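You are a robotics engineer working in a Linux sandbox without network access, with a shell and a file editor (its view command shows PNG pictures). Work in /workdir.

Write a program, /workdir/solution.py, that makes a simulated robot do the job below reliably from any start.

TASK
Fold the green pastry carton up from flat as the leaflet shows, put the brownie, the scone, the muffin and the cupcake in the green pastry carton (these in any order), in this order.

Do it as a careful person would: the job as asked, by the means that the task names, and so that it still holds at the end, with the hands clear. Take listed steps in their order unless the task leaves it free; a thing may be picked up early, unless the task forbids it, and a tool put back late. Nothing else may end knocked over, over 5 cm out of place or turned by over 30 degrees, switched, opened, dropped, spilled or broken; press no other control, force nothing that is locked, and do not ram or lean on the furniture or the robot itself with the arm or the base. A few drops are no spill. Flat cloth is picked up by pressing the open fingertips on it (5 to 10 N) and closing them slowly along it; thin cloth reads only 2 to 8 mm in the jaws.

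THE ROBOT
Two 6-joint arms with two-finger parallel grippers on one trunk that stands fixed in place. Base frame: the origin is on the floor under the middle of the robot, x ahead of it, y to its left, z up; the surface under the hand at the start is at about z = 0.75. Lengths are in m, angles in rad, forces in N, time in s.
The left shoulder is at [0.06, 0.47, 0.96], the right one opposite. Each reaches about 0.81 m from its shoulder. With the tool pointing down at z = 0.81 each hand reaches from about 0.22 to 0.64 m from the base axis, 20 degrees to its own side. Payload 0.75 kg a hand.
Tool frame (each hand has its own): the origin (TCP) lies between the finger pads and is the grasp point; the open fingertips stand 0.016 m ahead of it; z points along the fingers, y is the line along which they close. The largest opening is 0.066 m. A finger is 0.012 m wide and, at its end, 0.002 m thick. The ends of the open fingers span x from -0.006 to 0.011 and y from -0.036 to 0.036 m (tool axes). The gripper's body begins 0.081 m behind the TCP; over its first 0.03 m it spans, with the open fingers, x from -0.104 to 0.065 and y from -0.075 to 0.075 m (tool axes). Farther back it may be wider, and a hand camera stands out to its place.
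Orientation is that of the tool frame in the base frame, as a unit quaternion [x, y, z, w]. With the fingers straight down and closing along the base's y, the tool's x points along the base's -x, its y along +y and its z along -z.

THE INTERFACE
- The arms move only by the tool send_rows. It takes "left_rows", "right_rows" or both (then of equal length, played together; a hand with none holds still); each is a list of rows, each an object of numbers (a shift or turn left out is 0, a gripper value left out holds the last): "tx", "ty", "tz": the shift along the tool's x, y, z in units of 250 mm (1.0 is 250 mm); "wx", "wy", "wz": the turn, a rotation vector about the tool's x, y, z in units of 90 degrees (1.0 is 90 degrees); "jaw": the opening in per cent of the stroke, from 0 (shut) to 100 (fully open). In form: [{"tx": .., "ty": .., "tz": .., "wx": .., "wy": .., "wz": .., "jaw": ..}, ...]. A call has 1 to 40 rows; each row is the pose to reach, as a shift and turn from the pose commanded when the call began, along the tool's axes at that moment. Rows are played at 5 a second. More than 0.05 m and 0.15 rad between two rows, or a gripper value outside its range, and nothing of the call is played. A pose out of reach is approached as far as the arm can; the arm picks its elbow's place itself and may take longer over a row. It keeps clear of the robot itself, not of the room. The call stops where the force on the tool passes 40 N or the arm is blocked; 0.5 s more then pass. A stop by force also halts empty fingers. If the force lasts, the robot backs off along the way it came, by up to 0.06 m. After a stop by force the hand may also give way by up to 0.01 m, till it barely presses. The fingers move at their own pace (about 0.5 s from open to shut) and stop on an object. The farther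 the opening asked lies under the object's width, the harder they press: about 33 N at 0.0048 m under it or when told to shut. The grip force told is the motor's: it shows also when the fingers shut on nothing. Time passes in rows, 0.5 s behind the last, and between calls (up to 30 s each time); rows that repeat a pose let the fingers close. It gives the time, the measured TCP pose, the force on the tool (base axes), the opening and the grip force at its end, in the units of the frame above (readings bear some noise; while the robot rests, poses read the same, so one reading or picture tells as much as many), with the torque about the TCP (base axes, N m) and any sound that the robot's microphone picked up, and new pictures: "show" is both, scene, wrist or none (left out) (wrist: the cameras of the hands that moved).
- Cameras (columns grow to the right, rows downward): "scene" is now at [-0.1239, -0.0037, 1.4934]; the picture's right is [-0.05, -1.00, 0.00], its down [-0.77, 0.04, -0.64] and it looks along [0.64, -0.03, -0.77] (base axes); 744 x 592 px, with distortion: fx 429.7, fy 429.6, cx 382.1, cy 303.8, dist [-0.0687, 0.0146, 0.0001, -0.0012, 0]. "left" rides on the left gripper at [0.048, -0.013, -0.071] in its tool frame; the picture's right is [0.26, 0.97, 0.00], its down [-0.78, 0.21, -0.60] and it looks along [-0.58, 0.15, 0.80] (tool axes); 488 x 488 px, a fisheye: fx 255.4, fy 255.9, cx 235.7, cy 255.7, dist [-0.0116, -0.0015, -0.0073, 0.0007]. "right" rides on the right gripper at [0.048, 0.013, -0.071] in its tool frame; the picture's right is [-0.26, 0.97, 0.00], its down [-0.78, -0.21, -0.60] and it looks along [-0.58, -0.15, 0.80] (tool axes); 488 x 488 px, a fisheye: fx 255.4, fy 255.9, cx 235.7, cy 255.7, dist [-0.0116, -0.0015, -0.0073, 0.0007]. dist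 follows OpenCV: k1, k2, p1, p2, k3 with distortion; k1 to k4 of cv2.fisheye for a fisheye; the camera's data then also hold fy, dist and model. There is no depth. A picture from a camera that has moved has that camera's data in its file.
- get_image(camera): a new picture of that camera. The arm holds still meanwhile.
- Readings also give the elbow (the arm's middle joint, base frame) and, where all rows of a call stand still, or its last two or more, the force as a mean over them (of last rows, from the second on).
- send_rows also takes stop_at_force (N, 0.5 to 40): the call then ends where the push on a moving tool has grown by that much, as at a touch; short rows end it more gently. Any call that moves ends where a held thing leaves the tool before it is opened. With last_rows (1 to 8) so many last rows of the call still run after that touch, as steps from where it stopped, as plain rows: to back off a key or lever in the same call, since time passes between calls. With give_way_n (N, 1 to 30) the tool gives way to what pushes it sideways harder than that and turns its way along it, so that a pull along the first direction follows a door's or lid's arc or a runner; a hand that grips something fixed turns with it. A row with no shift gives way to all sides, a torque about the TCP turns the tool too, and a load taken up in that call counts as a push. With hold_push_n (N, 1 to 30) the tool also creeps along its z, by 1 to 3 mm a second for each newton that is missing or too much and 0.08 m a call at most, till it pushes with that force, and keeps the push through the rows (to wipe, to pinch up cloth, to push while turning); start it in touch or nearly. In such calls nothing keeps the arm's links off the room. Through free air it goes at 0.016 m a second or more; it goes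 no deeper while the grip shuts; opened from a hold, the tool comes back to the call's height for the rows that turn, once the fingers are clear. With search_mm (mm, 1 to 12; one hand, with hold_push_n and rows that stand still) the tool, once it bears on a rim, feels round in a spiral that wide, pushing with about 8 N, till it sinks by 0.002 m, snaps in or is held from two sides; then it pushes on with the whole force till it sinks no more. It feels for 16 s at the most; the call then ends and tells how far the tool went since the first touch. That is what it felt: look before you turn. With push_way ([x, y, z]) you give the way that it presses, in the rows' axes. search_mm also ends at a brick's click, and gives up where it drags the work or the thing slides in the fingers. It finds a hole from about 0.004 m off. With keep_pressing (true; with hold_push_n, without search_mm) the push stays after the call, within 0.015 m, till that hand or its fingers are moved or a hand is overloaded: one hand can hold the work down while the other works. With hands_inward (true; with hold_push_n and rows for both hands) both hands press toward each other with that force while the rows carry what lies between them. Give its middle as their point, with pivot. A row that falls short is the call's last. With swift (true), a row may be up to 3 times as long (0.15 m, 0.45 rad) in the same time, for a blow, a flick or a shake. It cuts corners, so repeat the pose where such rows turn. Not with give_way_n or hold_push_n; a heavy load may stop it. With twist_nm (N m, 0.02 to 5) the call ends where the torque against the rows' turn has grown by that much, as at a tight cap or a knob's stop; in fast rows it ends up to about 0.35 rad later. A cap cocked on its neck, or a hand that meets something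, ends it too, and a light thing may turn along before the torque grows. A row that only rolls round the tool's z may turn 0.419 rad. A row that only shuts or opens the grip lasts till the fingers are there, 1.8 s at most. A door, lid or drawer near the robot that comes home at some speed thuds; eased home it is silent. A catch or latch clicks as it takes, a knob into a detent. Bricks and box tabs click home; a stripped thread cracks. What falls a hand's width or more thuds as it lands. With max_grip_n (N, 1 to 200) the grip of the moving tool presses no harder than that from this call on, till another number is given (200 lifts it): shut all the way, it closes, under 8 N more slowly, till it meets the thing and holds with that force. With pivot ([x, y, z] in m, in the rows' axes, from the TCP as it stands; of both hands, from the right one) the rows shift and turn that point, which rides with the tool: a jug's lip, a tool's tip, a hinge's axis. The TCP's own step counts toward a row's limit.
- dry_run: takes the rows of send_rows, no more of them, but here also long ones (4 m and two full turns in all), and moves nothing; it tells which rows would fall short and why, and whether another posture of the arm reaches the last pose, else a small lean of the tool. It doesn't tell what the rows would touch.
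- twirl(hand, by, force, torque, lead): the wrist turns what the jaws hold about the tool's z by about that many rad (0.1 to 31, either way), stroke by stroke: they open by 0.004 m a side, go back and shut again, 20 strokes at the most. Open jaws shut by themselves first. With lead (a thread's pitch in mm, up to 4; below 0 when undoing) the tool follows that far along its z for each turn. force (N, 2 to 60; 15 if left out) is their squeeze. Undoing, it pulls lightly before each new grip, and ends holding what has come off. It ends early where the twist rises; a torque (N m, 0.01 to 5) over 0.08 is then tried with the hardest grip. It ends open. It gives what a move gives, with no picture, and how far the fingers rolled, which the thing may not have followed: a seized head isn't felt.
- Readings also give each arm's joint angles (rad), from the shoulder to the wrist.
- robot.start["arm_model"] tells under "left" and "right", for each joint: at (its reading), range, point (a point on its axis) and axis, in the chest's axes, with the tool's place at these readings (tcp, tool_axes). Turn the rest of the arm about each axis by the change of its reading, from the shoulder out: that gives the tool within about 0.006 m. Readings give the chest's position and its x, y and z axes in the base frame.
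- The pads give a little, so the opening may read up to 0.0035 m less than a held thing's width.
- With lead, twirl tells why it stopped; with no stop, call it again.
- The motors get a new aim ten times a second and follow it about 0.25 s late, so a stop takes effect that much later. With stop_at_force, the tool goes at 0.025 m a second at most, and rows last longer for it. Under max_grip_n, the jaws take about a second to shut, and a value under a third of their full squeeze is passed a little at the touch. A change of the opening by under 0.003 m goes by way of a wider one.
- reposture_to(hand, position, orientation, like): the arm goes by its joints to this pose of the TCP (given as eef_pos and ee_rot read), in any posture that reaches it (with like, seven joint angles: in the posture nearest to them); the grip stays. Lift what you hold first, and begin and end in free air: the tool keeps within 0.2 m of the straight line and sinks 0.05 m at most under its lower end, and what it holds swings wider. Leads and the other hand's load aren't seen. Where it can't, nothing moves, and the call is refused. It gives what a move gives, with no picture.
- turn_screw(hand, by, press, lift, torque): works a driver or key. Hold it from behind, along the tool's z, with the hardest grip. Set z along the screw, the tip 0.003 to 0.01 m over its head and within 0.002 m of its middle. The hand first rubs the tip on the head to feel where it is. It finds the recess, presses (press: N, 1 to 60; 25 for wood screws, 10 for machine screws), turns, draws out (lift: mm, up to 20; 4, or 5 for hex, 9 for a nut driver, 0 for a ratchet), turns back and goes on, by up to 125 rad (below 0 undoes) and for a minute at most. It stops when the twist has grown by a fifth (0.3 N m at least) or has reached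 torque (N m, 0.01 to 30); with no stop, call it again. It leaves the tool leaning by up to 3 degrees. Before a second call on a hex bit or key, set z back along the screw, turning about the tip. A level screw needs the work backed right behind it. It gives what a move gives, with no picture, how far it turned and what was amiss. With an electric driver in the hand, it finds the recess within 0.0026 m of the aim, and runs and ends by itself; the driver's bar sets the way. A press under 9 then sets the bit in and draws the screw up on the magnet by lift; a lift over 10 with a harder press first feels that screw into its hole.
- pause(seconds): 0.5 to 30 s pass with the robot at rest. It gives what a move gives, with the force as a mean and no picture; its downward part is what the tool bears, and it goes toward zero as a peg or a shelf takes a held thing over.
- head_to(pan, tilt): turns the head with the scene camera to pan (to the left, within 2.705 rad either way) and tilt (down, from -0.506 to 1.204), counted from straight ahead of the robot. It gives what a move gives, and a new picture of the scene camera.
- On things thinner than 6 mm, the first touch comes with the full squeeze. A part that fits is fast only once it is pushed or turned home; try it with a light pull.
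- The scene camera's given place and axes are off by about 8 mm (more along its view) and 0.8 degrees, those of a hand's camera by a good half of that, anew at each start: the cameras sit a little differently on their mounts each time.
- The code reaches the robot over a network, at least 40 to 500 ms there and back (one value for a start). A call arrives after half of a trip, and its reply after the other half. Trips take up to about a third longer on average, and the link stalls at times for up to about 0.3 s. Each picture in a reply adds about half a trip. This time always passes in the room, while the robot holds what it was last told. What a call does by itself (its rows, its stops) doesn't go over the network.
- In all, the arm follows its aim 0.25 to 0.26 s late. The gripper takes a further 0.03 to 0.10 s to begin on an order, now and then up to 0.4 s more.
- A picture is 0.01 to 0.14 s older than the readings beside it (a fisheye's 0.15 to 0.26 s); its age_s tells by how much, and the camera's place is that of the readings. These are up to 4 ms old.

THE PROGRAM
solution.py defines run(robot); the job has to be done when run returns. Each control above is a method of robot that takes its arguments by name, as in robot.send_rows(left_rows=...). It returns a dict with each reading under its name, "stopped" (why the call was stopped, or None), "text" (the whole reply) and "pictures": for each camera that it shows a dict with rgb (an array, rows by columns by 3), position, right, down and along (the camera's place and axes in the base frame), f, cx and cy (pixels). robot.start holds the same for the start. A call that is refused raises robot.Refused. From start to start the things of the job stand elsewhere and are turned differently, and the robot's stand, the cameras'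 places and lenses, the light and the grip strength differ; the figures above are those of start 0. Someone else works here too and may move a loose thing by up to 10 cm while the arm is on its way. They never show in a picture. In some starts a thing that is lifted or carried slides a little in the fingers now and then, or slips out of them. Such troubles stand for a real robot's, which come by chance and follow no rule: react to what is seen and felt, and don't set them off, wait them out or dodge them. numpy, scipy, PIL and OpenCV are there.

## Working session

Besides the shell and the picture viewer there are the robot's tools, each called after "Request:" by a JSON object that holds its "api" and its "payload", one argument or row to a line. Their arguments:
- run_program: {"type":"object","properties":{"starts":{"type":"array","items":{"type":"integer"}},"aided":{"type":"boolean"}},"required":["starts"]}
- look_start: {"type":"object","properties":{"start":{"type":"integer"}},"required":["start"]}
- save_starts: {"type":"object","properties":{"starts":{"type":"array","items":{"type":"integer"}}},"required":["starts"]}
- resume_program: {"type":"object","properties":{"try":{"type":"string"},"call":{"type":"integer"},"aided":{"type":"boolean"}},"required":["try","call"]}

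Start 0 reads:
time_s: 0.0
left_eef_pos: [0.2876, 0.0248, 1.0439]
left_ee_rot: [0.003, 1.0, 0.01, -0.005]
left_contact_force: [-0.5, 0.0, -0.6]
left_moment: [-0.01, 0.0, 0.02]
left_width: 0.066
left_gripper_force: 0.0
left_joint angles: [1.098, 0.565, 0.0, 0.798, 0.0, 1.803, 1.093]
left_elbow: [0.1562, 0.2822, 1.1809]
right_eef_pos: [0.4469, -0.3991, 1.024]
right_ee_rot: [0.0, 1.0, -0.003, -0.011]
right_contact_force: [-0.4, 0.8, 0.0]
right_moment: [0.04, 0.01, 0.04]
right_width: 0.066
right_gripper_force: 0.1
right_joint angles: [0.182, 0.133, 0.0, 1.524, -0.002, 1.506, 0.18]
right_elbow: [0.157, -0.452, 1.249]
chest position: [-0.0002, 0.0001, 0.96]
chest axes: [[1.0, -0.0002, 0.0], [0.0002, 1.0, 0.0], [0.0, 0.0, 1.0]]
head pan, tilt: [-0.045, 0.881]
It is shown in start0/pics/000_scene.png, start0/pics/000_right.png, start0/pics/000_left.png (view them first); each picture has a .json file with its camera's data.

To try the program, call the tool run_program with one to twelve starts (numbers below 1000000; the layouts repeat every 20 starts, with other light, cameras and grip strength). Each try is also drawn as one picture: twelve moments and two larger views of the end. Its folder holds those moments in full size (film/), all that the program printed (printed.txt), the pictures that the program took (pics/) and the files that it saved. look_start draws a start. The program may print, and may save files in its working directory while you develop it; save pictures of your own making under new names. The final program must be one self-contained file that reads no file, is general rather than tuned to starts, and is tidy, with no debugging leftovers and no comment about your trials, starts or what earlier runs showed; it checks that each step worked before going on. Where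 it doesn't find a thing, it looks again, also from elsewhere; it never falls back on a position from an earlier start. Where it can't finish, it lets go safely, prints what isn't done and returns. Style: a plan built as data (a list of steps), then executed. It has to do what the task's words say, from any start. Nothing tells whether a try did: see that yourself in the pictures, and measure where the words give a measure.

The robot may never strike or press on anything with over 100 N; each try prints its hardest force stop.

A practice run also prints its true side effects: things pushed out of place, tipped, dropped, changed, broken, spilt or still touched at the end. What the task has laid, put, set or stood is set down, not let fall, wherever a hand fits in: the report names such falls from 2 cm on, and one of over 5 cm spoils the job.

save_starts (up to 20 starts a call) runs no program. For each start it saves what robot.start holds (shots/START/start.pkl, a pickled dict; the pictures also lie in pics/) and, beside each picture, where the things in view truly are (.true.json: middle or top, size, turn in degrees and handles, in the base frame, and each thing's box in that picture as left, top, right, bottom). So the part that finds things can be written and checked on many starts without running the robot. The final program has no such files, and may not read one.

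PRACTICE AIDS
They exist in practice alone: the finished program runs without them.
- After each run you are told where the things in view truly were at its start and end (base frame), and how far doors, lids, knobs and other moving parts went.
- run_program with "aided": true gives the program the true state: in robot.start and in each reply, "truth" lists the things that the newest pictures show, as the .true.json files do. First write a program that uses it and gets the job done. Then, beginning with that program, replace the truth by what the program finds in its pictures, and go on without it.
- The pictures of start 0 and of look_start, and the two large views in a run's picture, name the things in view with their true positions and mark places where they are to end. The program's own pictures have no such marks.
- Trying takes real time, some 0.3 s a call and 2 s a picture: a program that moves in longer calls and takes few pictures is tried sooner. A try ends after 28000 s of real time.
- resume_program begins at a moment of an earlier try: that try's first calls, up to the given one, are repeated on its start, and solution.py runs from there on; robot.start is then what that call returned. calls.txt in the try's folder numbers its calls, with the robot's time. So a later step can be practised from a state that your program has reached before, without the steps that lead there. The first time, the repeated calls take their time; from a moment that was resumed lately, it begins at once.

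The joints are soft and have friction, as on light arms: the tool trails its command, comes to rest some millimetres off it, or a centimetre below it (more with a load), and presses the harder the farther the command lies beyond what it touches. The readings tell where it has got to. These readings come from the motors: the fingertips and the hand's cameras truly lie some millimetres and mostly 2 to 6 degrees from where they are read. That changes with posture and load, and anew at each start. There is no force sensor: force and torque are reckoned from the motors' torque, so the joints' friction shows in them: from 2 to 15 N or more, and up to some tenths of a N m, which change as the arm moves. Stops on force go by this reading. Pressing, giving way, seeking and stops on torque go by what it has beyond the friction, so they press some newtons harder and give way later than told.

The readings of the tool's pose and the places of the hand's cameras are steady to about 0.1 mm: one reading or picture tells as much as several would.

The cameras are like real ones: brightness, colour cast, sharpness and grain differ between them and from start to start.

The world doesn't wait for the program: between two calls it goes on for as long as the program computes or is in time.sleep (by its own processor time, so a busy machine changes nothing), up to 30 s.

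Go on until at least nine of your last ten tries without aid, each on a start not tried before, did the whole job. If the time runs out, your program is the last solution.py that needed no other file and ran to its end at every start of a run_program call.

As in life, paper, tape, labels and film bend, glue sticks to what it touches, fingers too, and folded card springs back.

```bash
cd /workdir; ls -laR . | head -50; cat start0/pics/*.json; nproc; python3 -c "import cv2, scipy, numpy; print(cv2.__version__, scipy.__version__, numpy.__version__)"
```

```text
.:
total 16
drwxr-xr-x  4 agent agent 4096 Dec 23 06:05 .
drwxr-xr-x 22 root  root  4096 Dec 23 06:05 ..
drwxr-xr-x  2 agent agent 4096 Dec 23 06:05 pics
drwxr-xr-x  3 agent agent 4096 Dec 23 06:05 start0

./pics:
total 8
drwxr-xr-x 2 agent agent 4096 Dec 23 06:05 .
drwxr-xr-x 4 agent agent 4096 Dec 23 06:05 ..

./start0:
total 12
drwxr-xr-x 3 agent agent 4096 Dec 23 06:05 .
drwxr-xr-x 4 agent agent 4096 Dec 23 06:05 ..
drwxr-xr-x 2 agent agent 4096 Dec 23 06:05 pics

./start0/pics:
total 1260
drwxr-xr-x 2 agent agent   4096 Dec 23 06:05 .
drwxr-xr-x 3 agent agent   4096 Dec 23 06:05 ..
-rw-r--r-- 1 agent agent    272 Jan  1  1970 000_left.json
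-rw-r--r-- 1 agent agent 364410 Jan  1  1970 000_left.png
-rw-r--r-- 1 agent agent    279 Jan  1  1970 000_right.json
-rw-r--r-- 1 agent agent 304782 Jan  1  1970 000_right.png
-rw-r--r-- 1 agent agent    278 Jan  1  1970 000_scene.json
-rw-r--r-- 1 agent agent 595508 Jan  1  1970 000_scene.png
{"position": [0.24, 0.0103, 1.1146], "right": [-0.2516, 0.9676, 0.0217], "down": [0.7829, 0.1903, 0.5923], "along": [0.569, 0.166, -0.8055], "f": 255.4, "cx": 235.7, "cy": 255.7, "fy": 255.9, "dist": [-0.0116, -0.0015, -0.0073, 0.0007], "model": "fisheye", "age_s": 0.238}{"position": [0.4004, -0.3874, 1.0958], "right": [0.2541, 0.9672, -0.0107], "down": [0.7884, -0.2007, 0.5815], "along": [0.5603, -0.1562, -0.8135], "f": 255.4, "cx": 235.7, "cy": 255.7, "fy": 255.9, "dist": [-0.0116, -0.0015, -0.0073, 0.0007], "model": "fisheye", "age_s": 0.177}{"position": [-0.1239, -0.0037, 1.4934], "right": [-0.0455, -0.999, 0.0], "down": [-0.7705, 0.0351, -0.6364], "along": [0.6358, -0.029, -0.7713], "f": 429.7, "cx": 382.1, "cy": 303.8, "fy": 429.6, "dist": [-0.0687, 0.0146, 0.0001, -0.0012, 0], "model": "radial", "age_s": 0.042}2
4.12.0 1.16.1 2.3.5
```

View /workdir/start0/pics/000_scene.png

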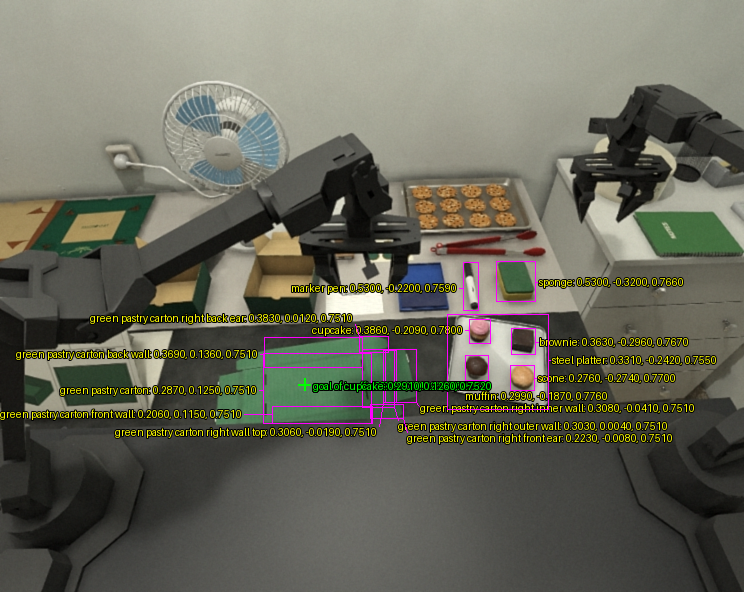

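View /workdir/start0/pics/000_right.png

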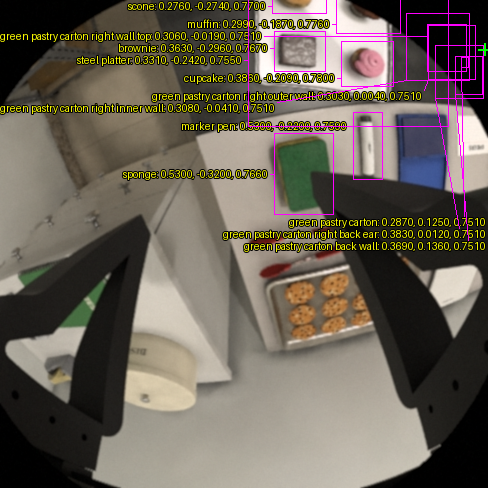

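View /workdir/start0/pics/000_left.png

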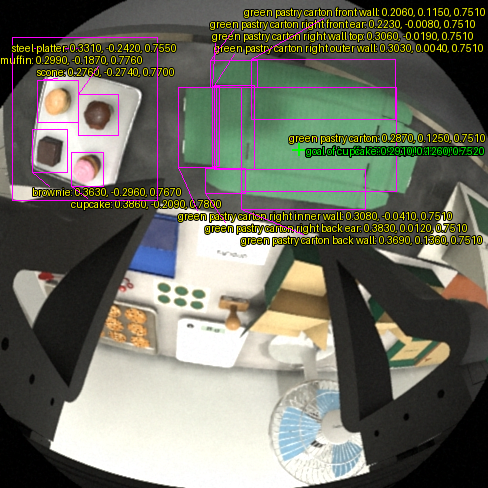

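Request:
{"api": "save_starts", "payload": {
  "starts": [0,1,2,3,4,5,6,7,8,9,10,11,12,13,14,15,16,17,18,19]
}}

```text
shots/0: start.pkl, pics/000_scene.true.json, pics/000_right.true.json, pics/000_left.true.json
shots/1: start.pkl, pics/000_scene.true.json, pics/000_right.true.json, pics/000_left.true.json
shots/2: start.pkl, pics/000_scene.true.json, pics/000_right.true.json, pics/000_left.true.json
shots/3: start.pkl, pics/000_scene.true.json, pics/000_right.true.json, pics/000_left.true.json
shots/4: start.pkl, pics/000_scene.true.json, pics/000_right.true.json, pics/000_left.true.json
shots/5: start.pkl, pics/000_scene.true.json, pics/000_right.true.json, pics/000_left.true.json
shots/6: start.pkl, pics/000_scene.true.json, pics/000_right.true.json, pics/000_left.true.json
shots/7: start.pkl, pics/000_scene.true.json, pics/000_right.true.json, pics/000_left.true.json
shots/8: start.pkl, pics/000_scene.true.json, pics/000_right.true.json, pics/000_left.true.json
shots/9: start.pkl, pics/000_scene.true.json, pics/000_right.true.json, pics/000_left.true.json
shots/10: start.pkl, pics/000_scene.true.json, pics/000_right.true.json, pics/000_left.true.json
shots/11: start.pkl, pics/000_scene.true.json, pics/000_right.true.json, pics/000_left.true.json
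shots/12: start.pkl, pics/000_scene.true.json, pics/000_right.true.json, pics/000_left.true.json
shots/13: start.pkl, pics/000_scene.true.json, pics/000_right.true.json, pics/000_left.true.json
shots/14: start.pkl, pics/000_scene.true.json, pics/000_right.true.json, pics/000_left.true.json
shots/15: start.pkl, pics/000_scene.true.json, pics/000_right.true.json, pics/000_left.true.json
shots/16: start.pkl, pics/000_scene.true.json, pics/000_right.true.json, pics/000_left.true.json
shots/17: start.pkl, pics/000_scene.true.json, pics/000_right.true.json, pics/000_left.true.json
shots/18: start.pkl, pics/000_scene.true.json, pics/000_right.true.json, pics/000_left.true.json
shots/19: start.pkl, pics/000_scene.true.json, pics/000_right.true.json, pics/000_left.true.json
```

```bash
cd /workdir; ls -la shots/0 shots/0/pics; cat shots/0/pics/000_scene.true.json; python3 -c "
import pickle
s=pickle.load(open('shots/0/start.pkl','rb'))
for k,v in s.items():
    if k=='pictures':
        for c,p in v.items(): print(c,{a:(b if a!='rgb' else b.shape) for a,b in p.items()})
    else: print(k,':',v)
"
```

```text
shots/0:
total 2704
drwxr-xr-x  3 agent agent    4096 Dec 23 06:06 .
drwxr-xr-x 22 agent agent    4096 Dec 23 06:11 ..
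drwxr-xr-x  2 agent agent    4096 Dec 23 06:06 pics
-rw-r--r--  1 agent agent 2755263 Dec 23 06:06 start.pkl

shots/0/pics:
total 1240
drwxr-xr-x 2 agent agent   4096 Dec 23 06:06 .
drwxr-xr-x 3 agent agent   4096 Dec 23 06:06 ..
-rw-r--r-- 1 agent agent    272 Jan  1  1970 000_left.json
-rw-r--r-- 1 agent agent 358046 Jan  1  1970 000_left.png
-rw-r--r-- 1 agent agent   3152 Jan  1  1970 000_left.true.json
-rw-r--r-- 1 agent agent    279 Jan  1  1970 000_right.json
-rw-r--r-- 1 agent agent 285480 Jan  1  1970 000_right.png
-rw-r--r-- 1 agent agent   3151 Jan  1  1970 000_right.true.json
-rw-r--r-- 1 agent agent    278 Jan  1  1970 000_scene.json
-rw-r--r-- 1 agent agent 589371 Jan  1  1970 000_scene.png
-rw-r--r-- 1 agent agent   3227 Jan  1  1970 000_scene.true.json
{"time_s": 0.0, "things": [{"name": "green pastry carton", "centre": [0.287, 0.125, 0.751], "size": [0.201, 0.122, 0.002], "yaw": -83.0, "tilt": 0, "foot_top_z": [0.75, 0.752], "box": [263, 353, 371, 423]}, {"name": "brownie", "centre": [0.363, -0.296, 0.767], "size": [0.044, 0.044, 0.026], "yaw": -105.0, "tilt": 0, "foot_top_z": [0.754, 0.78], "box": [511, 328, 535, 354]}, {"name": "green pastry carton inside", "top": [0.291, 0.126, 0.752], "size": [0.162, 0.096], "yaw": -83.0}, {"name": "scone", "centre": [0.276, -0.274, 0.77], "size": [0.045, 0.045, 0.032], "yaw": -95.0, "tilt": 0, "foot_top_z": [0.754, 0.786], "box": [510, 365, 534, 390]}, {"name": "muffin", "centre": [0.299, -0.187, 0.776], "size": [0.045, 0.045, 0.045], "yaw": -90.0, "tilt": 0, "foot_top_z": [0.754, 0.799], "box": [465, 355, 488, 380]}, {"name": "cupcake", "centre": [0.386, -0.209, 0.78], "size": [0.043, 0.042, 0.051], "yaw": -100.0, "tilt": 0, "foot_top_z": [0.754, 0.805], "box": [469, 319, 490, 343]}, {"name": "sponge", "centre": [0.53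, -0.32, 0.766], "corners": [[0.575, -0.35, 0.779], [0.575, -0.29, 0.753], [0.485, -0.29, 0.753], [0.485, -0.35, 0.753]], "top_z": 0.782, "box": [496, 261, 535, 301]}, {"name": "green pastry carton right outer wall", "centre": [0.303, 0.004, 0.751], "moves": "turns", "axis": [-0.99, -0.13, 0.0], "pivot": [0.3, 0.025, 0.751], "now": 0.0, "shut_open": [90.0, 0.0], "box": [362, 349, 394, 407]}, {"name": "green pastry carton right wall top", "centre": [0.306, -0.019, 0.751], "moves": "turns", "axis": [-0.99, -0.13, 0.0], "pivot": [0.305, -0.016, 0.751], "now": 0.0, "shut_open": [90.0, 0.0], "box": [383, 350, 396, 402]}, {"name": "green pastry carton right inner wall", "centre": [0.308, -0.041, 0.751], "handles": [[0.31, -0.054, 0.751]], "moves": "turns", "axis": [-0.99, -0.13, 0.0], "pivot": [0.306, -0.021, 0.751], "now": 0.0, "shut_open": [90.0, 0.0], "box": [385, 349, 416, 402]}, {"name": "green pastry carton right front ear", "centre": [0.223, -0.008, 0.751], "handles": [[0.23, -0.03, 0.751]], "moves": "turns", "axis": [-0.99, -0.13, 0.0], "pivot": [0.218, 0.017, 0.751], "now": 0.0, "shut_open": [90.0, 0.0], "box": [370, 404, 403, 418]}, {"name": "green pastry carton right back ear", "centre": [0.383, 0.012, 0.751], "handles": [[0.382, -0.011, 0.751]], "moves": "turns", "axis": [-0.99, -0.13, 0.0], "pivot": [0.382, 0.038, 0.751], "now": 0.0, "shut_open": [90.0, 0.0], "box": [359, 336, 388, 352]}, {"name": "green pastry carton front wall", "centre": [0.206, 0.115, 0.751], "moves": "turns", "axis": [-0.13, 0.99, 0.0], "pivot": [0.227, 0.118, 0.751], "now": 0.0, "shut_open": [90.0, 0.0], "box": [272, 406, 372, 423]}, {"name": "green pastry carton back wall", "centre": [0.369, 0.136, 0.751], "moves": "turns", "axis": [0.13, -0.99, 0.0], "pivot": [0.348, 0.133, 0.751], "now":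 0.0, "shut_open": [90.0, 0.0], "box": [264, 337, 362, 367]}, {"name": "marker pen", "centre": [0.53, -0.22, 0.759], "size": [0.135, 0.02, 0.018], "yaw": -2.0, "tilt": 0, "foot_top_z": [0.75, 0.768], "box": [463, 262, 478, 310]}, {"name": "steel platter", "centre": [0.331, -0.242, 0.755], "size": [0.19, 0.19, 0.01], "yaw": -105.0, "tilt": 0, "foot_top_z": [0.75, 0.76], "box": [447, 314, 548, 409]}]}stopped : None
text : time_s: 0.0
left_eef_pos: [0.2876, 0.0248, 1.0439]
left_ee_rot: [0.003, 1.0, 0.01, -0.005]
left_contact_force: [-0.5, 0.0, -0.6]
left_moment: [-0.01, 0.0, 0.02]
left_width: 0.066
left_gripper_force: 0.0
left_joint angles: [1.098, 0.565, 0.0, 0.798, 0.0, 1.803, 1.093]
left_elbow: [0.1562, 0.2822, 1.1809]
right_eef_pos: [0.4469, -0.3991, 1.024]
right_ee_rot: [0.0, 1.0, -0.003, -0.011]
right_contact_force: [-0.4, 0.8, 0.0]
right_moment: [0.04, 0.01, 0.04]
right_width: 0.066
right_gripper_force: 0.1
right_joint angles: [0.182, 0.133, 0.0, 1.524, -0.002, 1.506, 0.18]
right_elbow: [0.157, -0.452, 1.249]
chest position: [-0.0002, 0.0001, 0.96]
chest axes: [[1.0, -0.0002, 0.0], [0.0002, 1.0, 0.0], [0.0, 0.0, 1.0]]
head pan, tilt: [-0.045, 0.881]
time_s : 0.0
left_eef_pos : [0.2876, 0.0248, 1.0439]
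left_ee_rot : [0.003, 1.0, 0.01, -0.005]
left_contact_force : [-0.5, 0.0, -0.6]
left_moment : [-0.01, 0.0, 0.02]
left_width : 0.066
left_gripper_force : 0.0
left_joint angles : [1.098, 0.565, 0.0, 0.798, 0.0, 1.803, 1.093]
left_elbow : [0.1562, 0.2822, 1.1809]
right_eef_pos : [0.4469, -0.3991, 1.024]
right_ee_rot : [0.0, 1.0, -0.003, -0.011]
right_contact_force : [-0.4, 0.8, 0.0]
right_moment : [0.04, 0.01, 0.04]
right_width : 0.066
right_gripper_force : 0.1
right_joint angles : [0.182, 0.133, 0.0, 1.524, -0.002, 1.506, 0.18]
right_elbow : [0.157, -0.452, 1.249]
chest position : [-0.0002, 0.0001, 0.96]
chest axes : [[1.0, -0.0002, 0.0], [0.0002, 1.0, 0.0], [0.0, 0.0, 1.0]]
head pan, tilt : [-0.045, 0.881]
scene {'position': array([-0.1239, -0.0037,  1.4934]), 'right': array([-0.0455, -0.999 ,  0.    ]), 'down': array([-0.7705,  0.0351, -0.6364]), 'along': array([ 0.6358, -0.029 , -0.7713]), 'f': 429.7, 'cx': 382.1, 'cy': 303.8, 'fy': 429.6, 'dist': array([-0.0687,  0.0146,  0.0001, -0.0012,  0.    ]), 'model': 'radial', 'age_s': 0.042, 'rgb': (592, 744, 3)}
right {'position': array([ 0.4004, -0.3874,  1.0958]), 'right': array([ 0.2541,  0.9672, -0.0107]), 'down': array([ 0.7884, -0.2007,  0.5815]), 'along': array([ 0.5603, -0.1562, -0.8135]), 'f': 255.4, 'cx': 235.7, 'cy': 255.7, 'fy': 255.9, 'dist': array([-0.0116, -0.0015, -0.0073,  0.0007]), 'model': 'fisheye', 'age_s': 0.177, 'rgb': (488, 488, 3)}
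left {'position': array([0.24  , 0.0103, 1.1146]), 'right': array([-0.2516,  0.9676,  0.0217]), 'down': array([0.7829, 0.1903, 0.5923]), 'along': array([ 0.569 ,  0.166 , -0.8055]), 'f': 255.4, 'cx': 235.7, 'cy': 255.7, 'fy': 255.9, 'dist': array([-0.0116, -0.0015, -0.0073,  0.0007]), 'model': 'fisheye', 'age_s': 0.238, 'rgb': (488, 488, 3)}
arm_model : {'left': {'at': [1.09834, 0.56531, 0.0, 0.79709, 0.00052, 1.8024, 1.09205], 'range': [[-3.05433, 3.05433], [-1.81514, 1.22173], [0.0, 0.0], [0.03491, 3.10669], [-3.05433, 3.05433], [-1.8326, 2.19911], [-3.05433, 3.05433]], 'point': [[0.06, 0.47, -0.0481], [0.06, 0.47, 0.0], [0.06, 0.47, 0.0], [0.156, 0.2821, 0.2214], [0.245, 0.1079, 0.2628], [0.2896, 0.0207, 0.2835], [0.2884, 0.0229, 0.1788]], 'axis': [[0.0, 0.0, -1.0], [0.8905, 0.455, 0.0], [0.0, 0.0, 0.0], [0.8905, 0.455, 0.0], [-0.4452, 0.8712, -0.2069], [0.8905, 0.4549, -0.0004], [0.0109, -0.0205, 0.9997]], 'slides': [False, False, False, False, False, False, False], 'tcp': [0.2874, 0.0248, 0.0838], 'tool_axes': [[-0.9999, 0.0055, 0.0103], [0.0057, 0.9998, 0.0204], [-0.0101, 0.0205, -0.9997]]}, 'right': {'at': [0.18169, 0.13265, 0.0, 1.5242, -0.00105, 1.50657, 0.18047], 'range': [[-3.05433, 3.05433], [-1.81514, 1.22173], [0.0, 0.0], [0.03491, 3.10669], [-3.05433, 3.05433], [-1.8326, 2.19911], [-3.05433, 3.05433]], 'point': [[0.06, -0.47, -0.048], [0.06, -0.47, 0.0], [0.06, -0.47, 0.0], [0.1571, -0.4522, 0.2895], [0.3531, -0.4162, 0.2723], [0.4511, -0.3981, 0.2637], [0.4488, -0.3987, 0.1589]], 'axis': [[0.0, 0.0, 1.0], [-0.1807, 0.9835, 0.0], [0.0, 0.0, 0.0], [-0.1807, 0.9835, 0.0], [0.9799, 0.18, -0.0861], [-0.1808, 0.9835, -0.001], [-0.0213, -0.005, -0.9998]], 'slides': [False, False, False, False, False, False, False], 'tcp': [0.4469, -0.3991, 0.064], 'tool_axes': [[-0.9998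, -0.0005, 0.0206], [-0.0006, 1.0, -0.0049], [-0.0205, -0.005, -0.9998]]}}
```

View /workdir/shots/0/pics/000_scene.png

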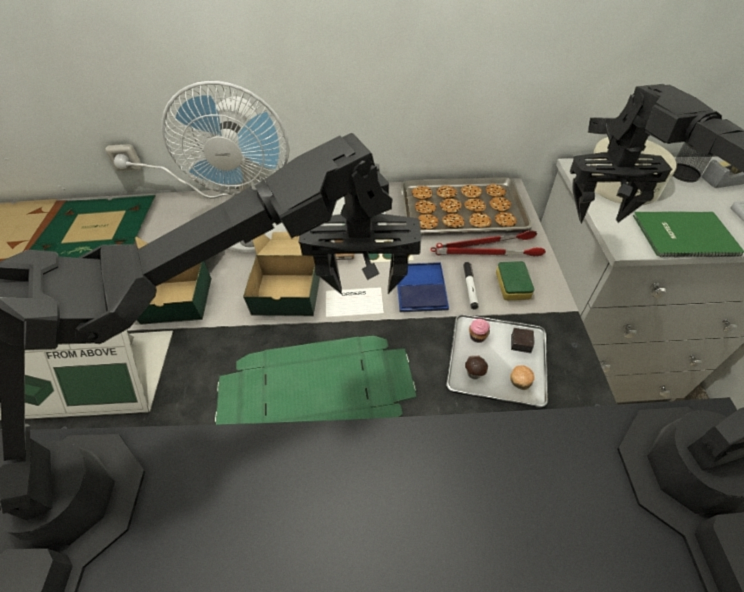

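```bash
cd /workdir; mkdir -p v; python3 -c "
import cv2, numpy as np
for k in range(2):
    ims=[cv2.imread(f'shots/{i}/pics/000_scene.png')[170:480,:] for i in range(k*10,k*10+10)]
    for i,im in enumerate(ims): cv2.putText(im,str(k*10+i),(10,300),0,1,(0,255,255),2)
    rows=[np.hstack(ims[j:j+2]) for j in range(0,10,2)]
    cv2.imwrite(f'v/m{k}.png',np.vstack(rows))
import json
for i in range(20):
    t=json.load(open(f'shots/{i}/pics/000_scene.true.json'))['things']
    d={x['name']:x for x in t}
    s=''
    for n in ['green pastry carton','steel platter','brownie','scone','muffin','cupcake']:
        if n in d: s+=f\" {n[:5]} {d[n]['centre'][:2]} {d[n].get('yaw')}\"
    print(i,s,d['green pastry carton']['size'],d['green pastry carton']['centre'][2])
"
```

```text
0  green [0.287, 0.125] -83.0 steel [0.331, -0.242] -105.0 brown [0.363, -0.296] -105.0 scone [0.276, -0.274] -95.0 muffi [0.299, -0.187] -90.0 cupca [0.386, -0.209] -100.0 [0.201, 0.122, 0.002] 0.751
1  green [0.405, 0.247] -64.0 steel [0.434, -0.145] -82.0 brown [0.484, -0.183] -82.0 scone [0.395, -0.195] -72.0 muffi [0.383, -0.106] -67.0 cupca [0.472, -0.094] -77.0 [0.201, 0.122, 0.002] 0.751
2  green [0.285, 0.171] -86.0 steel [0.318, -0.153] -102.0 brown [0.352, -0.206] -102.0 scone [0.264, -0.187] -92.0 muffi [0.284, -0.099] -87.0 cupca [0.372, -0.118] -97.0 [0.201, 0.122, 0.002] 0.751
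3  green [0.333, 0.318] -99.0 steel [0.329, -0.027] -76.0 brown [0.384, -0.059] -76.0 scone [0.297, -0.082] -66.0 muffi [0.274, 0.005] -61.0 cupca [0.361, 0.028] -71.0 [0.201, 0.122, 0.002] 0.751
4  green [0.315, 0.169] -88.0 steel [0.332, -0.125] -82.0 brown [0.382, -0.163] -82.0 scone [0.293, -0.176] -72.0 muffi [0.281, -0.087] -67.0 cupca [0.37, -0.074] -77.0 [0.201, 0.122, 0.002] 0.751
5  green [0.336, 0.135] -88.0 steel [0.386, -0.2] -81.0 brown [0.438, -0.238] -81.0 scone [0.349, -0.252] -71.0 muffi [0.335, -0.163] -66.0 cupca [0.424, -0.149] -76.0 [0.201, 0.122, 0.002] 0.751
6  green [0.317, 0.182] -103.0 steel [0.333, -0.121] -81.0 brown [0.385, -0.158] -81.0 scone [0.296, -0.173] -71.0 muffi [0.281, -0.084] -66.0 cupca [0.37, -0.07] -76.0 [0.201, 0.122, 0.002] 0.751
7  green [0.377, 0.257] -76.0 steel [0.386, -0.109] -101.0 brown [0.422, -0.161] -101.0 scone [0.334, -0.145] -91.0 muffi [0.35, -0.056] -86.0 cupca [0.439, -0.073] -96.0 [0.201, 0.122, 0.002] 0.751
8  green [0.44, 0.225] -85.0 steel [0.413, -0.109] -88.0 brown [0.459, -0.153] -88.0 scone [0.369, -0.155] -78.0 muffi [0.366, -0.065] -73.0 cupca [0.456, -0.063] -83.0 [0.201, 0.122, 0.002] 0.751
9  green [0.332, 0.152] -111.0 steel [0.336, -0.242] -99.0 brown [0.373, -0.294] -99.0 scone [0.284, -0.28] -89.0 muffi [0.298, -0.191] -84.0 cupca [0.387, -0.205] -94.0 [0.201, 0.122, 0.002] 0.751
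10  green [0.421, 0.205] -113.0 steel [0.429, -0.179] -99.0 brown [0.466, -0.23] -99.0 scone [0.377, -0.216] -89.0 muffi [0.392, -0.127] -84.0 cupca [0.48, -0.142] -94.0 [0.201, 0.122, 0.002] 0.751
11  green [0.314, 0.277] -113.0 steel [0.337, -0.06] -92.0 brown [0.38, -0.107] -92.0 scone [0.29, -0.103] -82.0 muffi [0.294, -0.013] -77.0 cupca [0.384, -0.017] -87.0 [0.201, 0.122, 0.002] 0.751
12  green [0.384, 0.145] -85.0 steel [0.383, -0.189] -79.0 brown [0.436, -0.225] -79.0 scone [0.347, -0.241] -69.0 muffi [0.331, -0.153] -64.0 cupca [0.419, -0.136] -74.0 [0.201, 0.122, 0.002] 0.751
13  green [0.306, 0.214] -74.0 steel [0.329, -0.143] -9.0 brown [0.38, -0.105] -9.0 scone [0.366, -0.194] 1.0 muffi [0.277, -0.18] 6.0 cupca [0.291, -0.091] -4.0 [0.201, 0.122, 0.002] 0.751
14  green [0.41, 0.129] -69.0 steel [0.42, -0.201] -171.0 brown [0.382, -0.252] -171.0 scone [0.368, -0.163] -161.0 muffi [0.457, -0.149] -156.0 cupca [0.471, -0.238] -166.0 [0.201, 0.122, 0.002] 0.751
15  green [0.412, 0.254] -76.0 steel [0.424, -0.137] -76.0 brown [0.479, -0.17] -76.0 scone [0.391, -0.192] -66.0 muffi [0.37, -0.104] -61.0 cupca [0.457, -0.083] -71.0 [0.201, 0.122, 0.002] 0.751
16  green [0.34, 0.17] -101.0 brown [0.376, -0.239] -82.0 scone [0.287, -0.251] -72.0 muffi [0.274, -0.162] -67.0 cupca [0.363, -0.15] -77.0 [0.201, 0.122, 0.002] 0.751
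17  green [0.404, 0.223] -96.0 steel [0.386, -0.095] -91.0 brown [0.43, -0.14] -91.0 scone [0.34, -0.139] -81.0 muffi [0.341, -0.049] -76.0 cupca [0.431, -0.05] -86.0 [0.201, 0.122, 0.002] 0.751
18  green [0.44, 0.194] -98.0 steel [0.413, -0.127] -91.0 brown [0.457, -0.173] -91.0 scone [0.367, -0.171] -81.0 muffi [0.369, -0.081] -76.0 cupca [0.459, -0.083] -86.0 [0.201, 0.122, 0.002] 0.751
19  green [0.409, 0.267] -90.0 steel [0.388, -0.207] -91.0 brown [0.432, -0.253] -91.0 scone [0.342, -0.251] -81.0 muffi [0.344, -0.161] -76.0 cupca [0.434, -0.163] -86.0 [0.201, 0.122, 0.002] 0.751
```

View /workdir/v/m0.png

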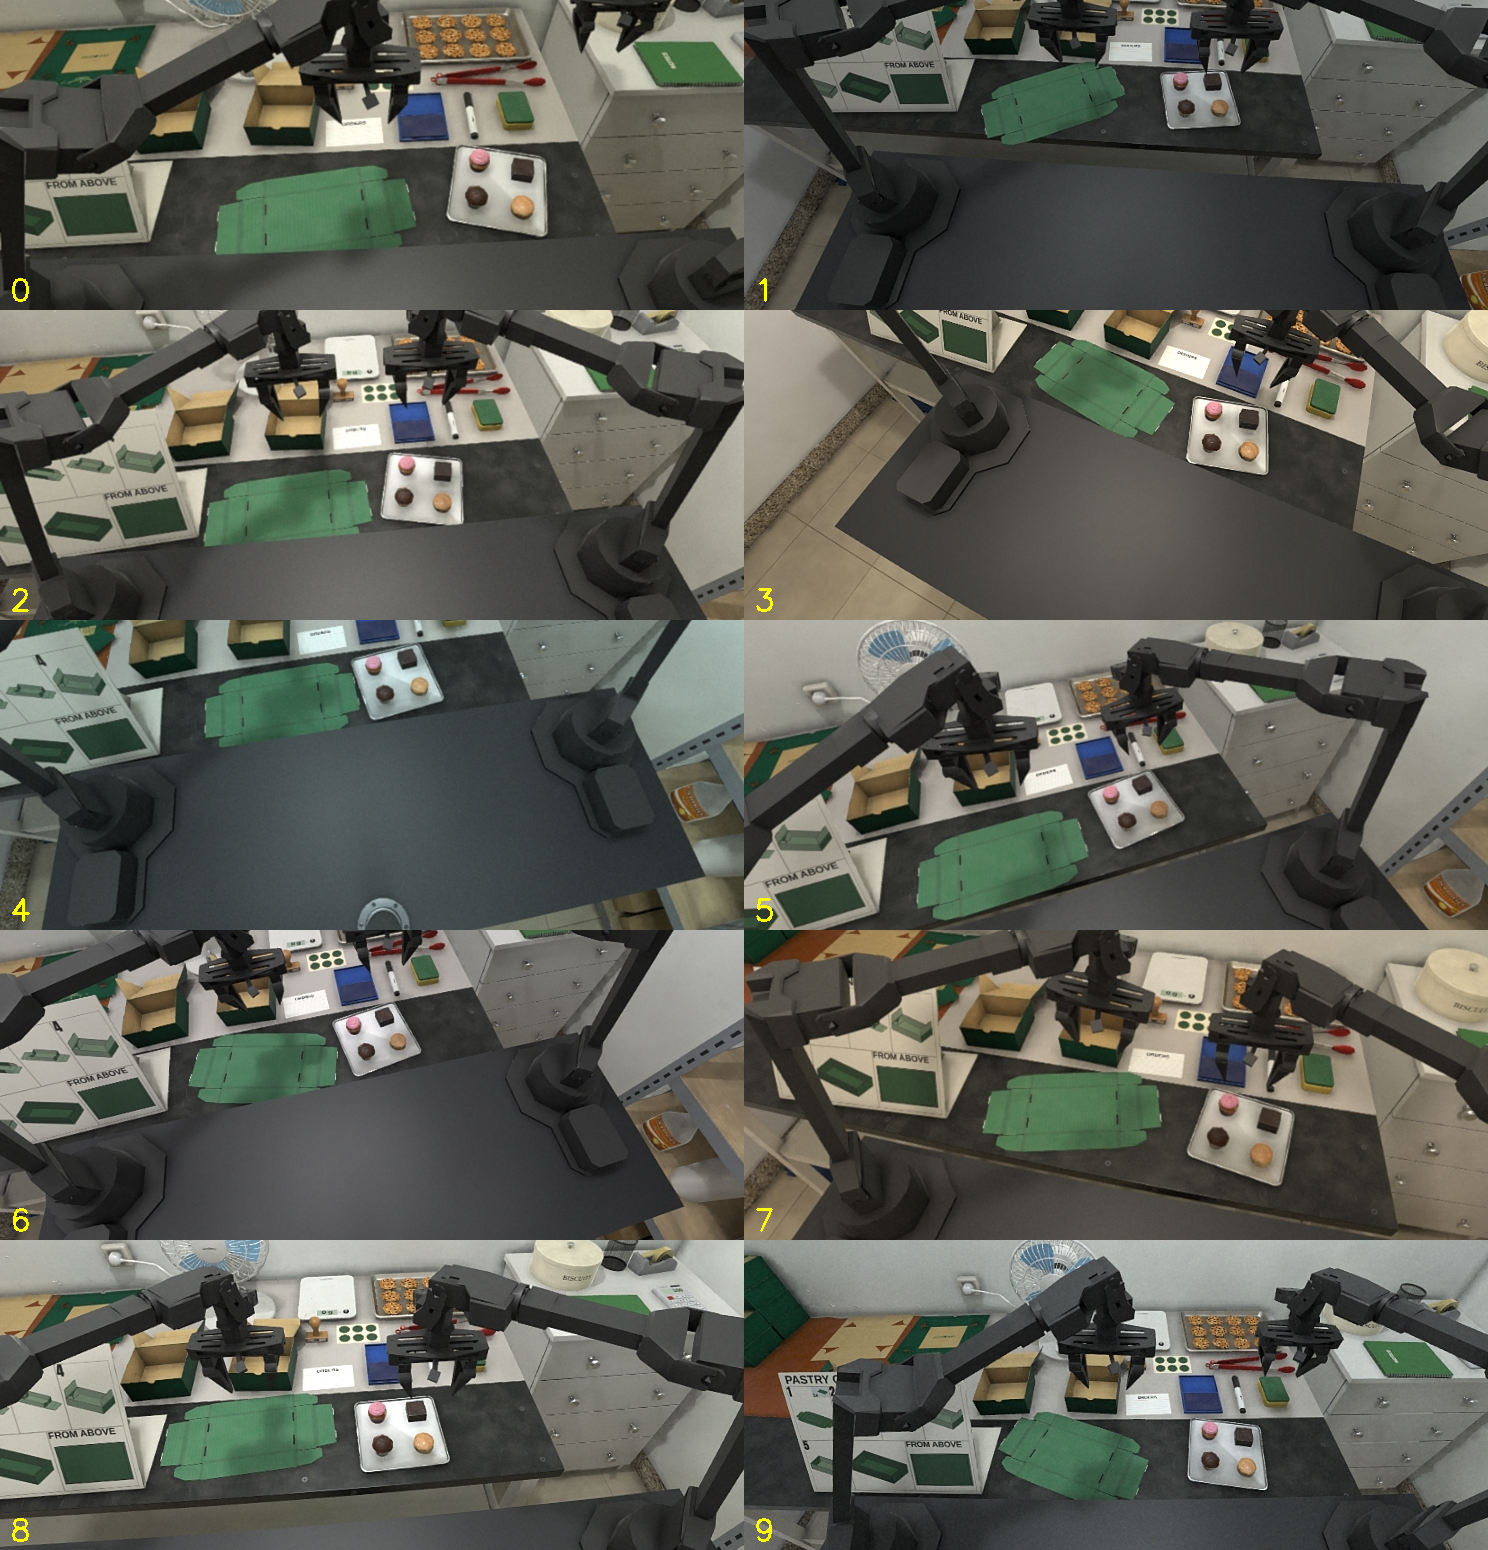

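View /workdir/v/m1.png

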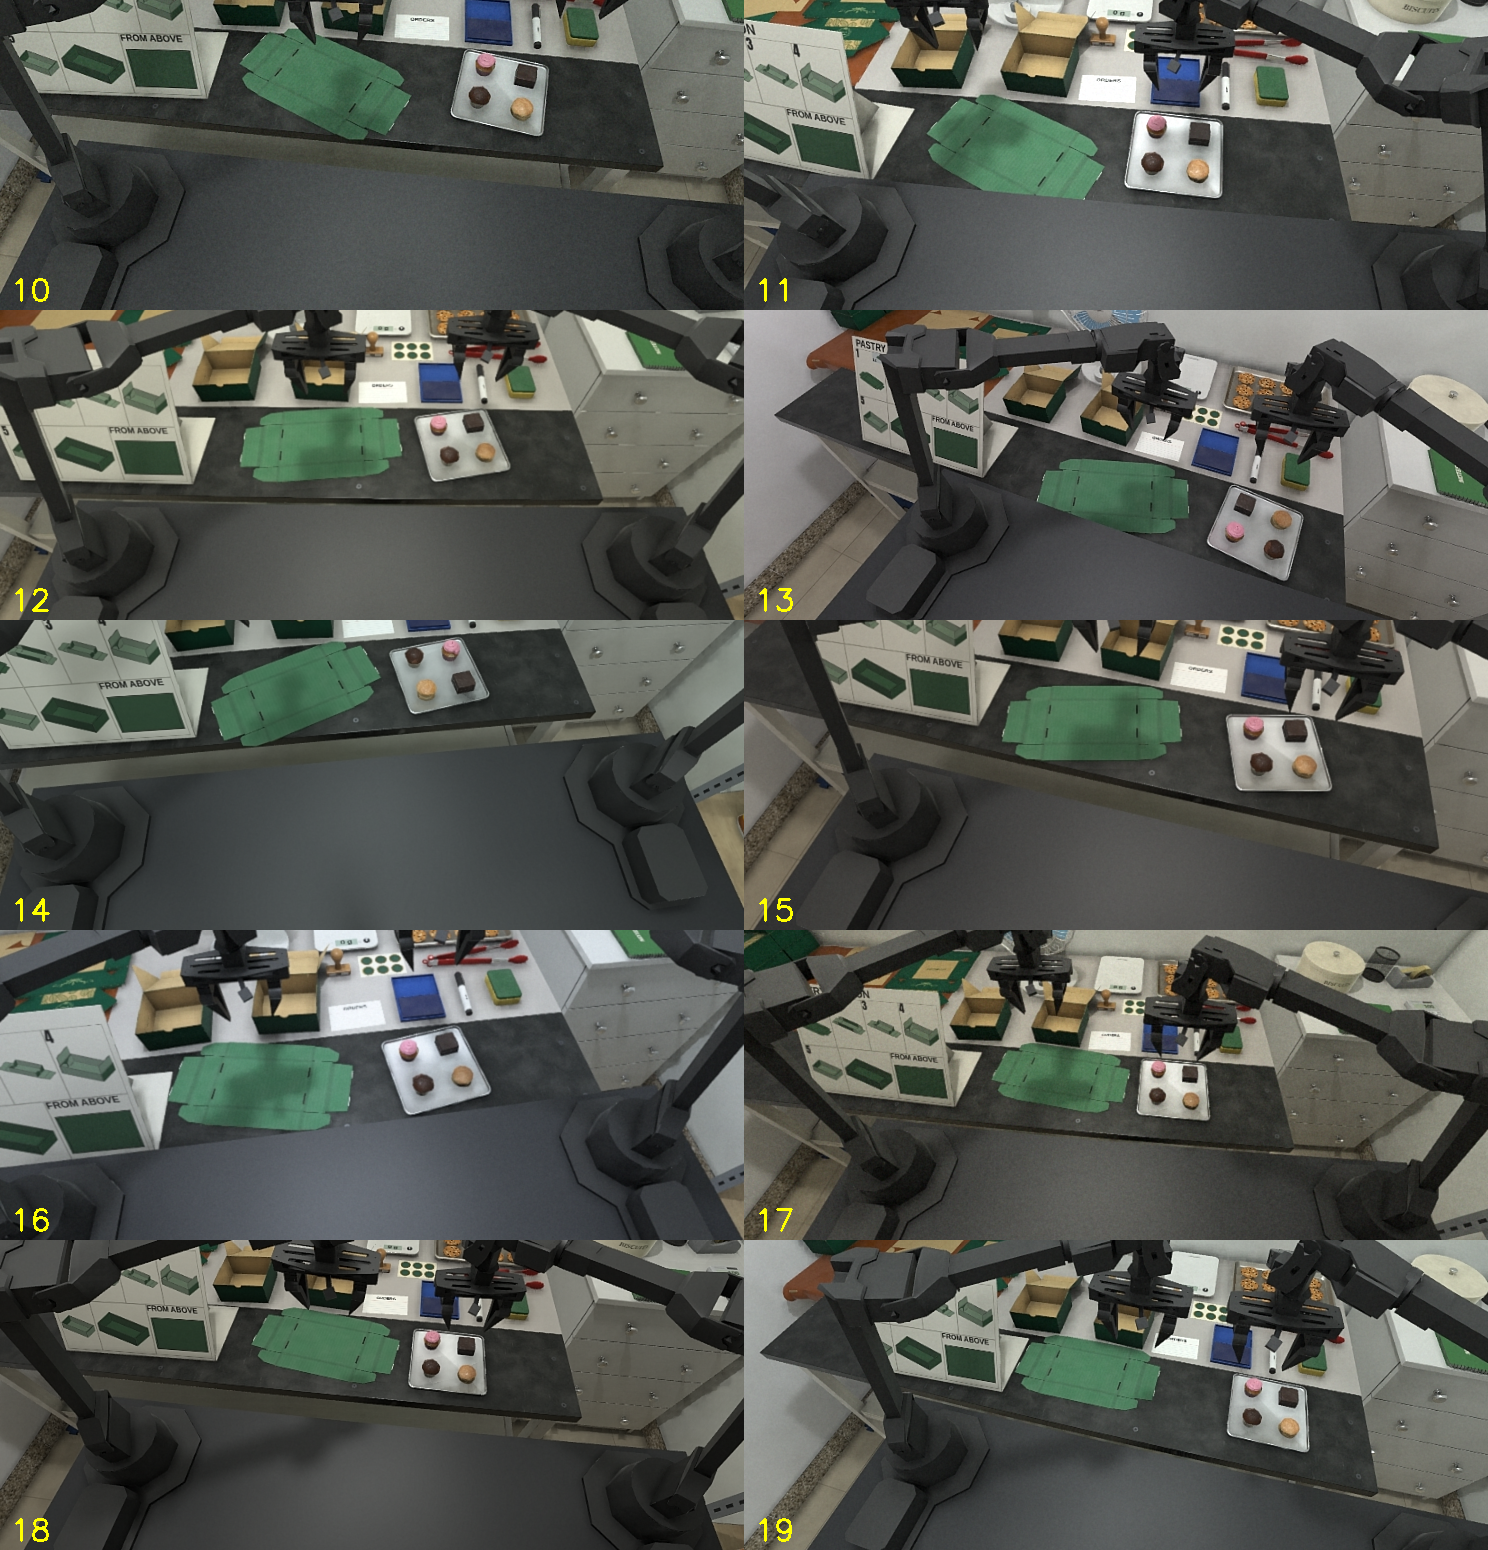

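```bash
cd /workdir; python3 -c "
import json,glob
names={}
for f in glob.glob('shots/*/pics/*.true.json'):
    for x in json.load(open(f))['things']:
        names.setdefault(x['name'],[]).append(f)
for n,v in names.items(): print(n,len(v))
for x in json.load(open('shots/19/pics/000_left.true.json'))['things']: print(x)
"
python3 -c "
import cv2, numpy as np
a=[cv2.resize(cv2.imread(f'shots/{i}/pics/000_left.png'),None,fx=1.0,fy=1.0) for i in [1,3,7,8,11,15,17,19]]
cv2.imwrite('v/a.png',np.vstack([np.hstack(a[:4]),np.hstack(a[4:])]))
"
```

```text
green pastry carton 60
brownie 60
green pastry carton inside 60
scone 60
muffin 60
cupcake 60
steel platter 57
ink pad 27
green pastry carton right inner wall 54
marker pen 24
green pastry carton back wall 51
green pastry carton right wall top 57
green pastry carton right back ear 54
green pastry carton front wall 60
ink pad lid 3
green pastry carton right outer wall 57
green pastry carton right front ear 54
green pastry carton left front ear 24
green pastry carton left outer wall 30
sponge 12
green pastry carton left wall top 9
open cake box 6
order card 15
green pastry carton left back ear 3
green pastry carton left inner wall 3
{'name': 'green pastry carton', 'centre': [0.409, 0.267, 0.751], 'size': [0.201, 0.122, 0.002], 'yaw': -90.0, 'tilt': 0, 'foot_top_z': [0.75, 0.752], 'box': [234, 172, 357, 248]}
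{'name': 'brownie', 'centre': [0.432, -0.253, 0.767], 'size': [0.044, 0.044, 0.026], 'yaw': -91.0, 'tilt': 0, 'foot_top_z': [0.754, 0.78], 'box': [13, 167, 43, 203]}
{'name': 'green pastry carton inside', 'top': [0.413, 0.267, 0.752], 'size': [0.162, 0.096], 'yaw': -90.0}
{'name': 'scone', 'centre': [0.342, -0.251, 0.77], 'size': [0.045, 0.045, 0.032], 'yaw': -81.0, 'tilt': 0, 'foot_top_z': [0.754, 0.786], 'box': [8, 122, 41, 160]}
{'name': 'muffin', 'centre': [0.344, -0.161, 0.776], 'size': [0.045, 0.045, 0.045], 'yaw': -76.0, 'tilt': 0, 'foot_top_z': [0.754, 0.799], 'box': [42, 127, 75, 162]}
{'name': 'cupcake', 'centre': [0.434, -0.163, 0.78], 'size': [0.043, 0.042, 0.051], 'yaw': -86.0, 'tilt': 0, 'foot_top_z': [0.754, 0.805], 'box': [47, 178, 74, 207]}
{'name': 'green pastry carton right front ear', 'centre': [0.328, 0.142, 0.751], 'handles': [[0.332, 0.12, 0.751]], 'moves': 'turns', 'axis': [-1.0, 0.0, 0.0], 'pivot': [0.326, 0.169, 0.751], 'now': 0.0, 'shut_open': [90.0, 0.0], 'box': [222, 146, 264, 171]}
{'name': 'green pastry carton right inner wall', 'centre': [0.408, 0.099, 0.751], 'handles': [[0.408, 0.086, 0.751]], 'moves': 'turns', 'axis': [-1.0, 0.0, 0.0], 'pivot': [0.408, 0.119, 0.751], 'now': 0.0, 'shut_open': [90.0, 0.0], 'box': [187, 162, 226, 227]}
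{'name': 'green pastry carton right wall top', 'centre': [0.408, 0.122, 0.751], 'moves': 'turns', 'axis': [-1.0, 0.0, 0.0], 'pivot': [0.408, 0.124, 0.751], 'now': 0.0, 'shut_open': [90.0, 0.0], 'box': [209, 166, 228, 228]}
{'name': 'green pastry carton right outer wall', 'centre': [0.408, 0.145, 0.751], 'moves': 'turns', 'axis': [-1.0, 0.0, 0.0], 'pivot': [0.408, 0.166, 0.751], 'now': 0.0, 'shut_open': [90.0, 0.0], 'box': [212, 165, 254, 233]}
{'name': 'green pastry carton front wall', 'centre': [0.326, 0.267, 0.751], 'moves': 'turns', 'axis': [0.0, 1.0, 0.0], 'pivot': [0.348, 0.267, 0.751], 'now': 0.0, 'shut_open': [90.0, 0.0], 'box': [254, 148, 366, 205]}
{'name': 'steel platter', 'centre': [0.388, -0.207, 0.755], 'size': [0.19, 0.19, 0.01], 'yaw': -91.0, 'tilt': 0, 'foot_top_z': [0.75, 0.76], 'box': [-10, 79, 112, 222]}
{'name': 'green pastry carton right back ear', 'centre': [0.489, 0.142, 0.751], 'handles': [[0.485, 0.119, 0.751]], 'moves': 'turns', 'axis': [-1.0, 0.0, 0.0], 'pivot': [0.491, 0.168, 0.751], 'now': 0.0, 'shut_open': [90.0, 0.0], 'box': [203, 228, 236, 250]}
{'name': 'green pastry carton back wall', 'centre': [0.491, 0.267, 0.751], 'moves': 'turns', 'axis': [0.0, -1.0, 0.0], 'pivot': [0.47, 0.267, 0.751], 'now': 0.0, 'shut_open': [90.0, 0.0], 'box': [229, 233, 308, 266]}
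{'name': 'order card', 'centre': [0.55, 0.05, 0.75], 'size': [0.127, 0.076, 0.001], 'yaw': -88.0, 'tilt': 0, 'foot_top_z': [0.75, 0.751], 'box': [138, 236, 201, 274]}
{'name': 'ink pad', 'centre': [0.549, -0.105, 0.757], 'size': [0.11, 0.072, 0.014], 'yaw': -90.0, 'tilt': 0, 'foot_top_z': [0.75, 0.764]}
```

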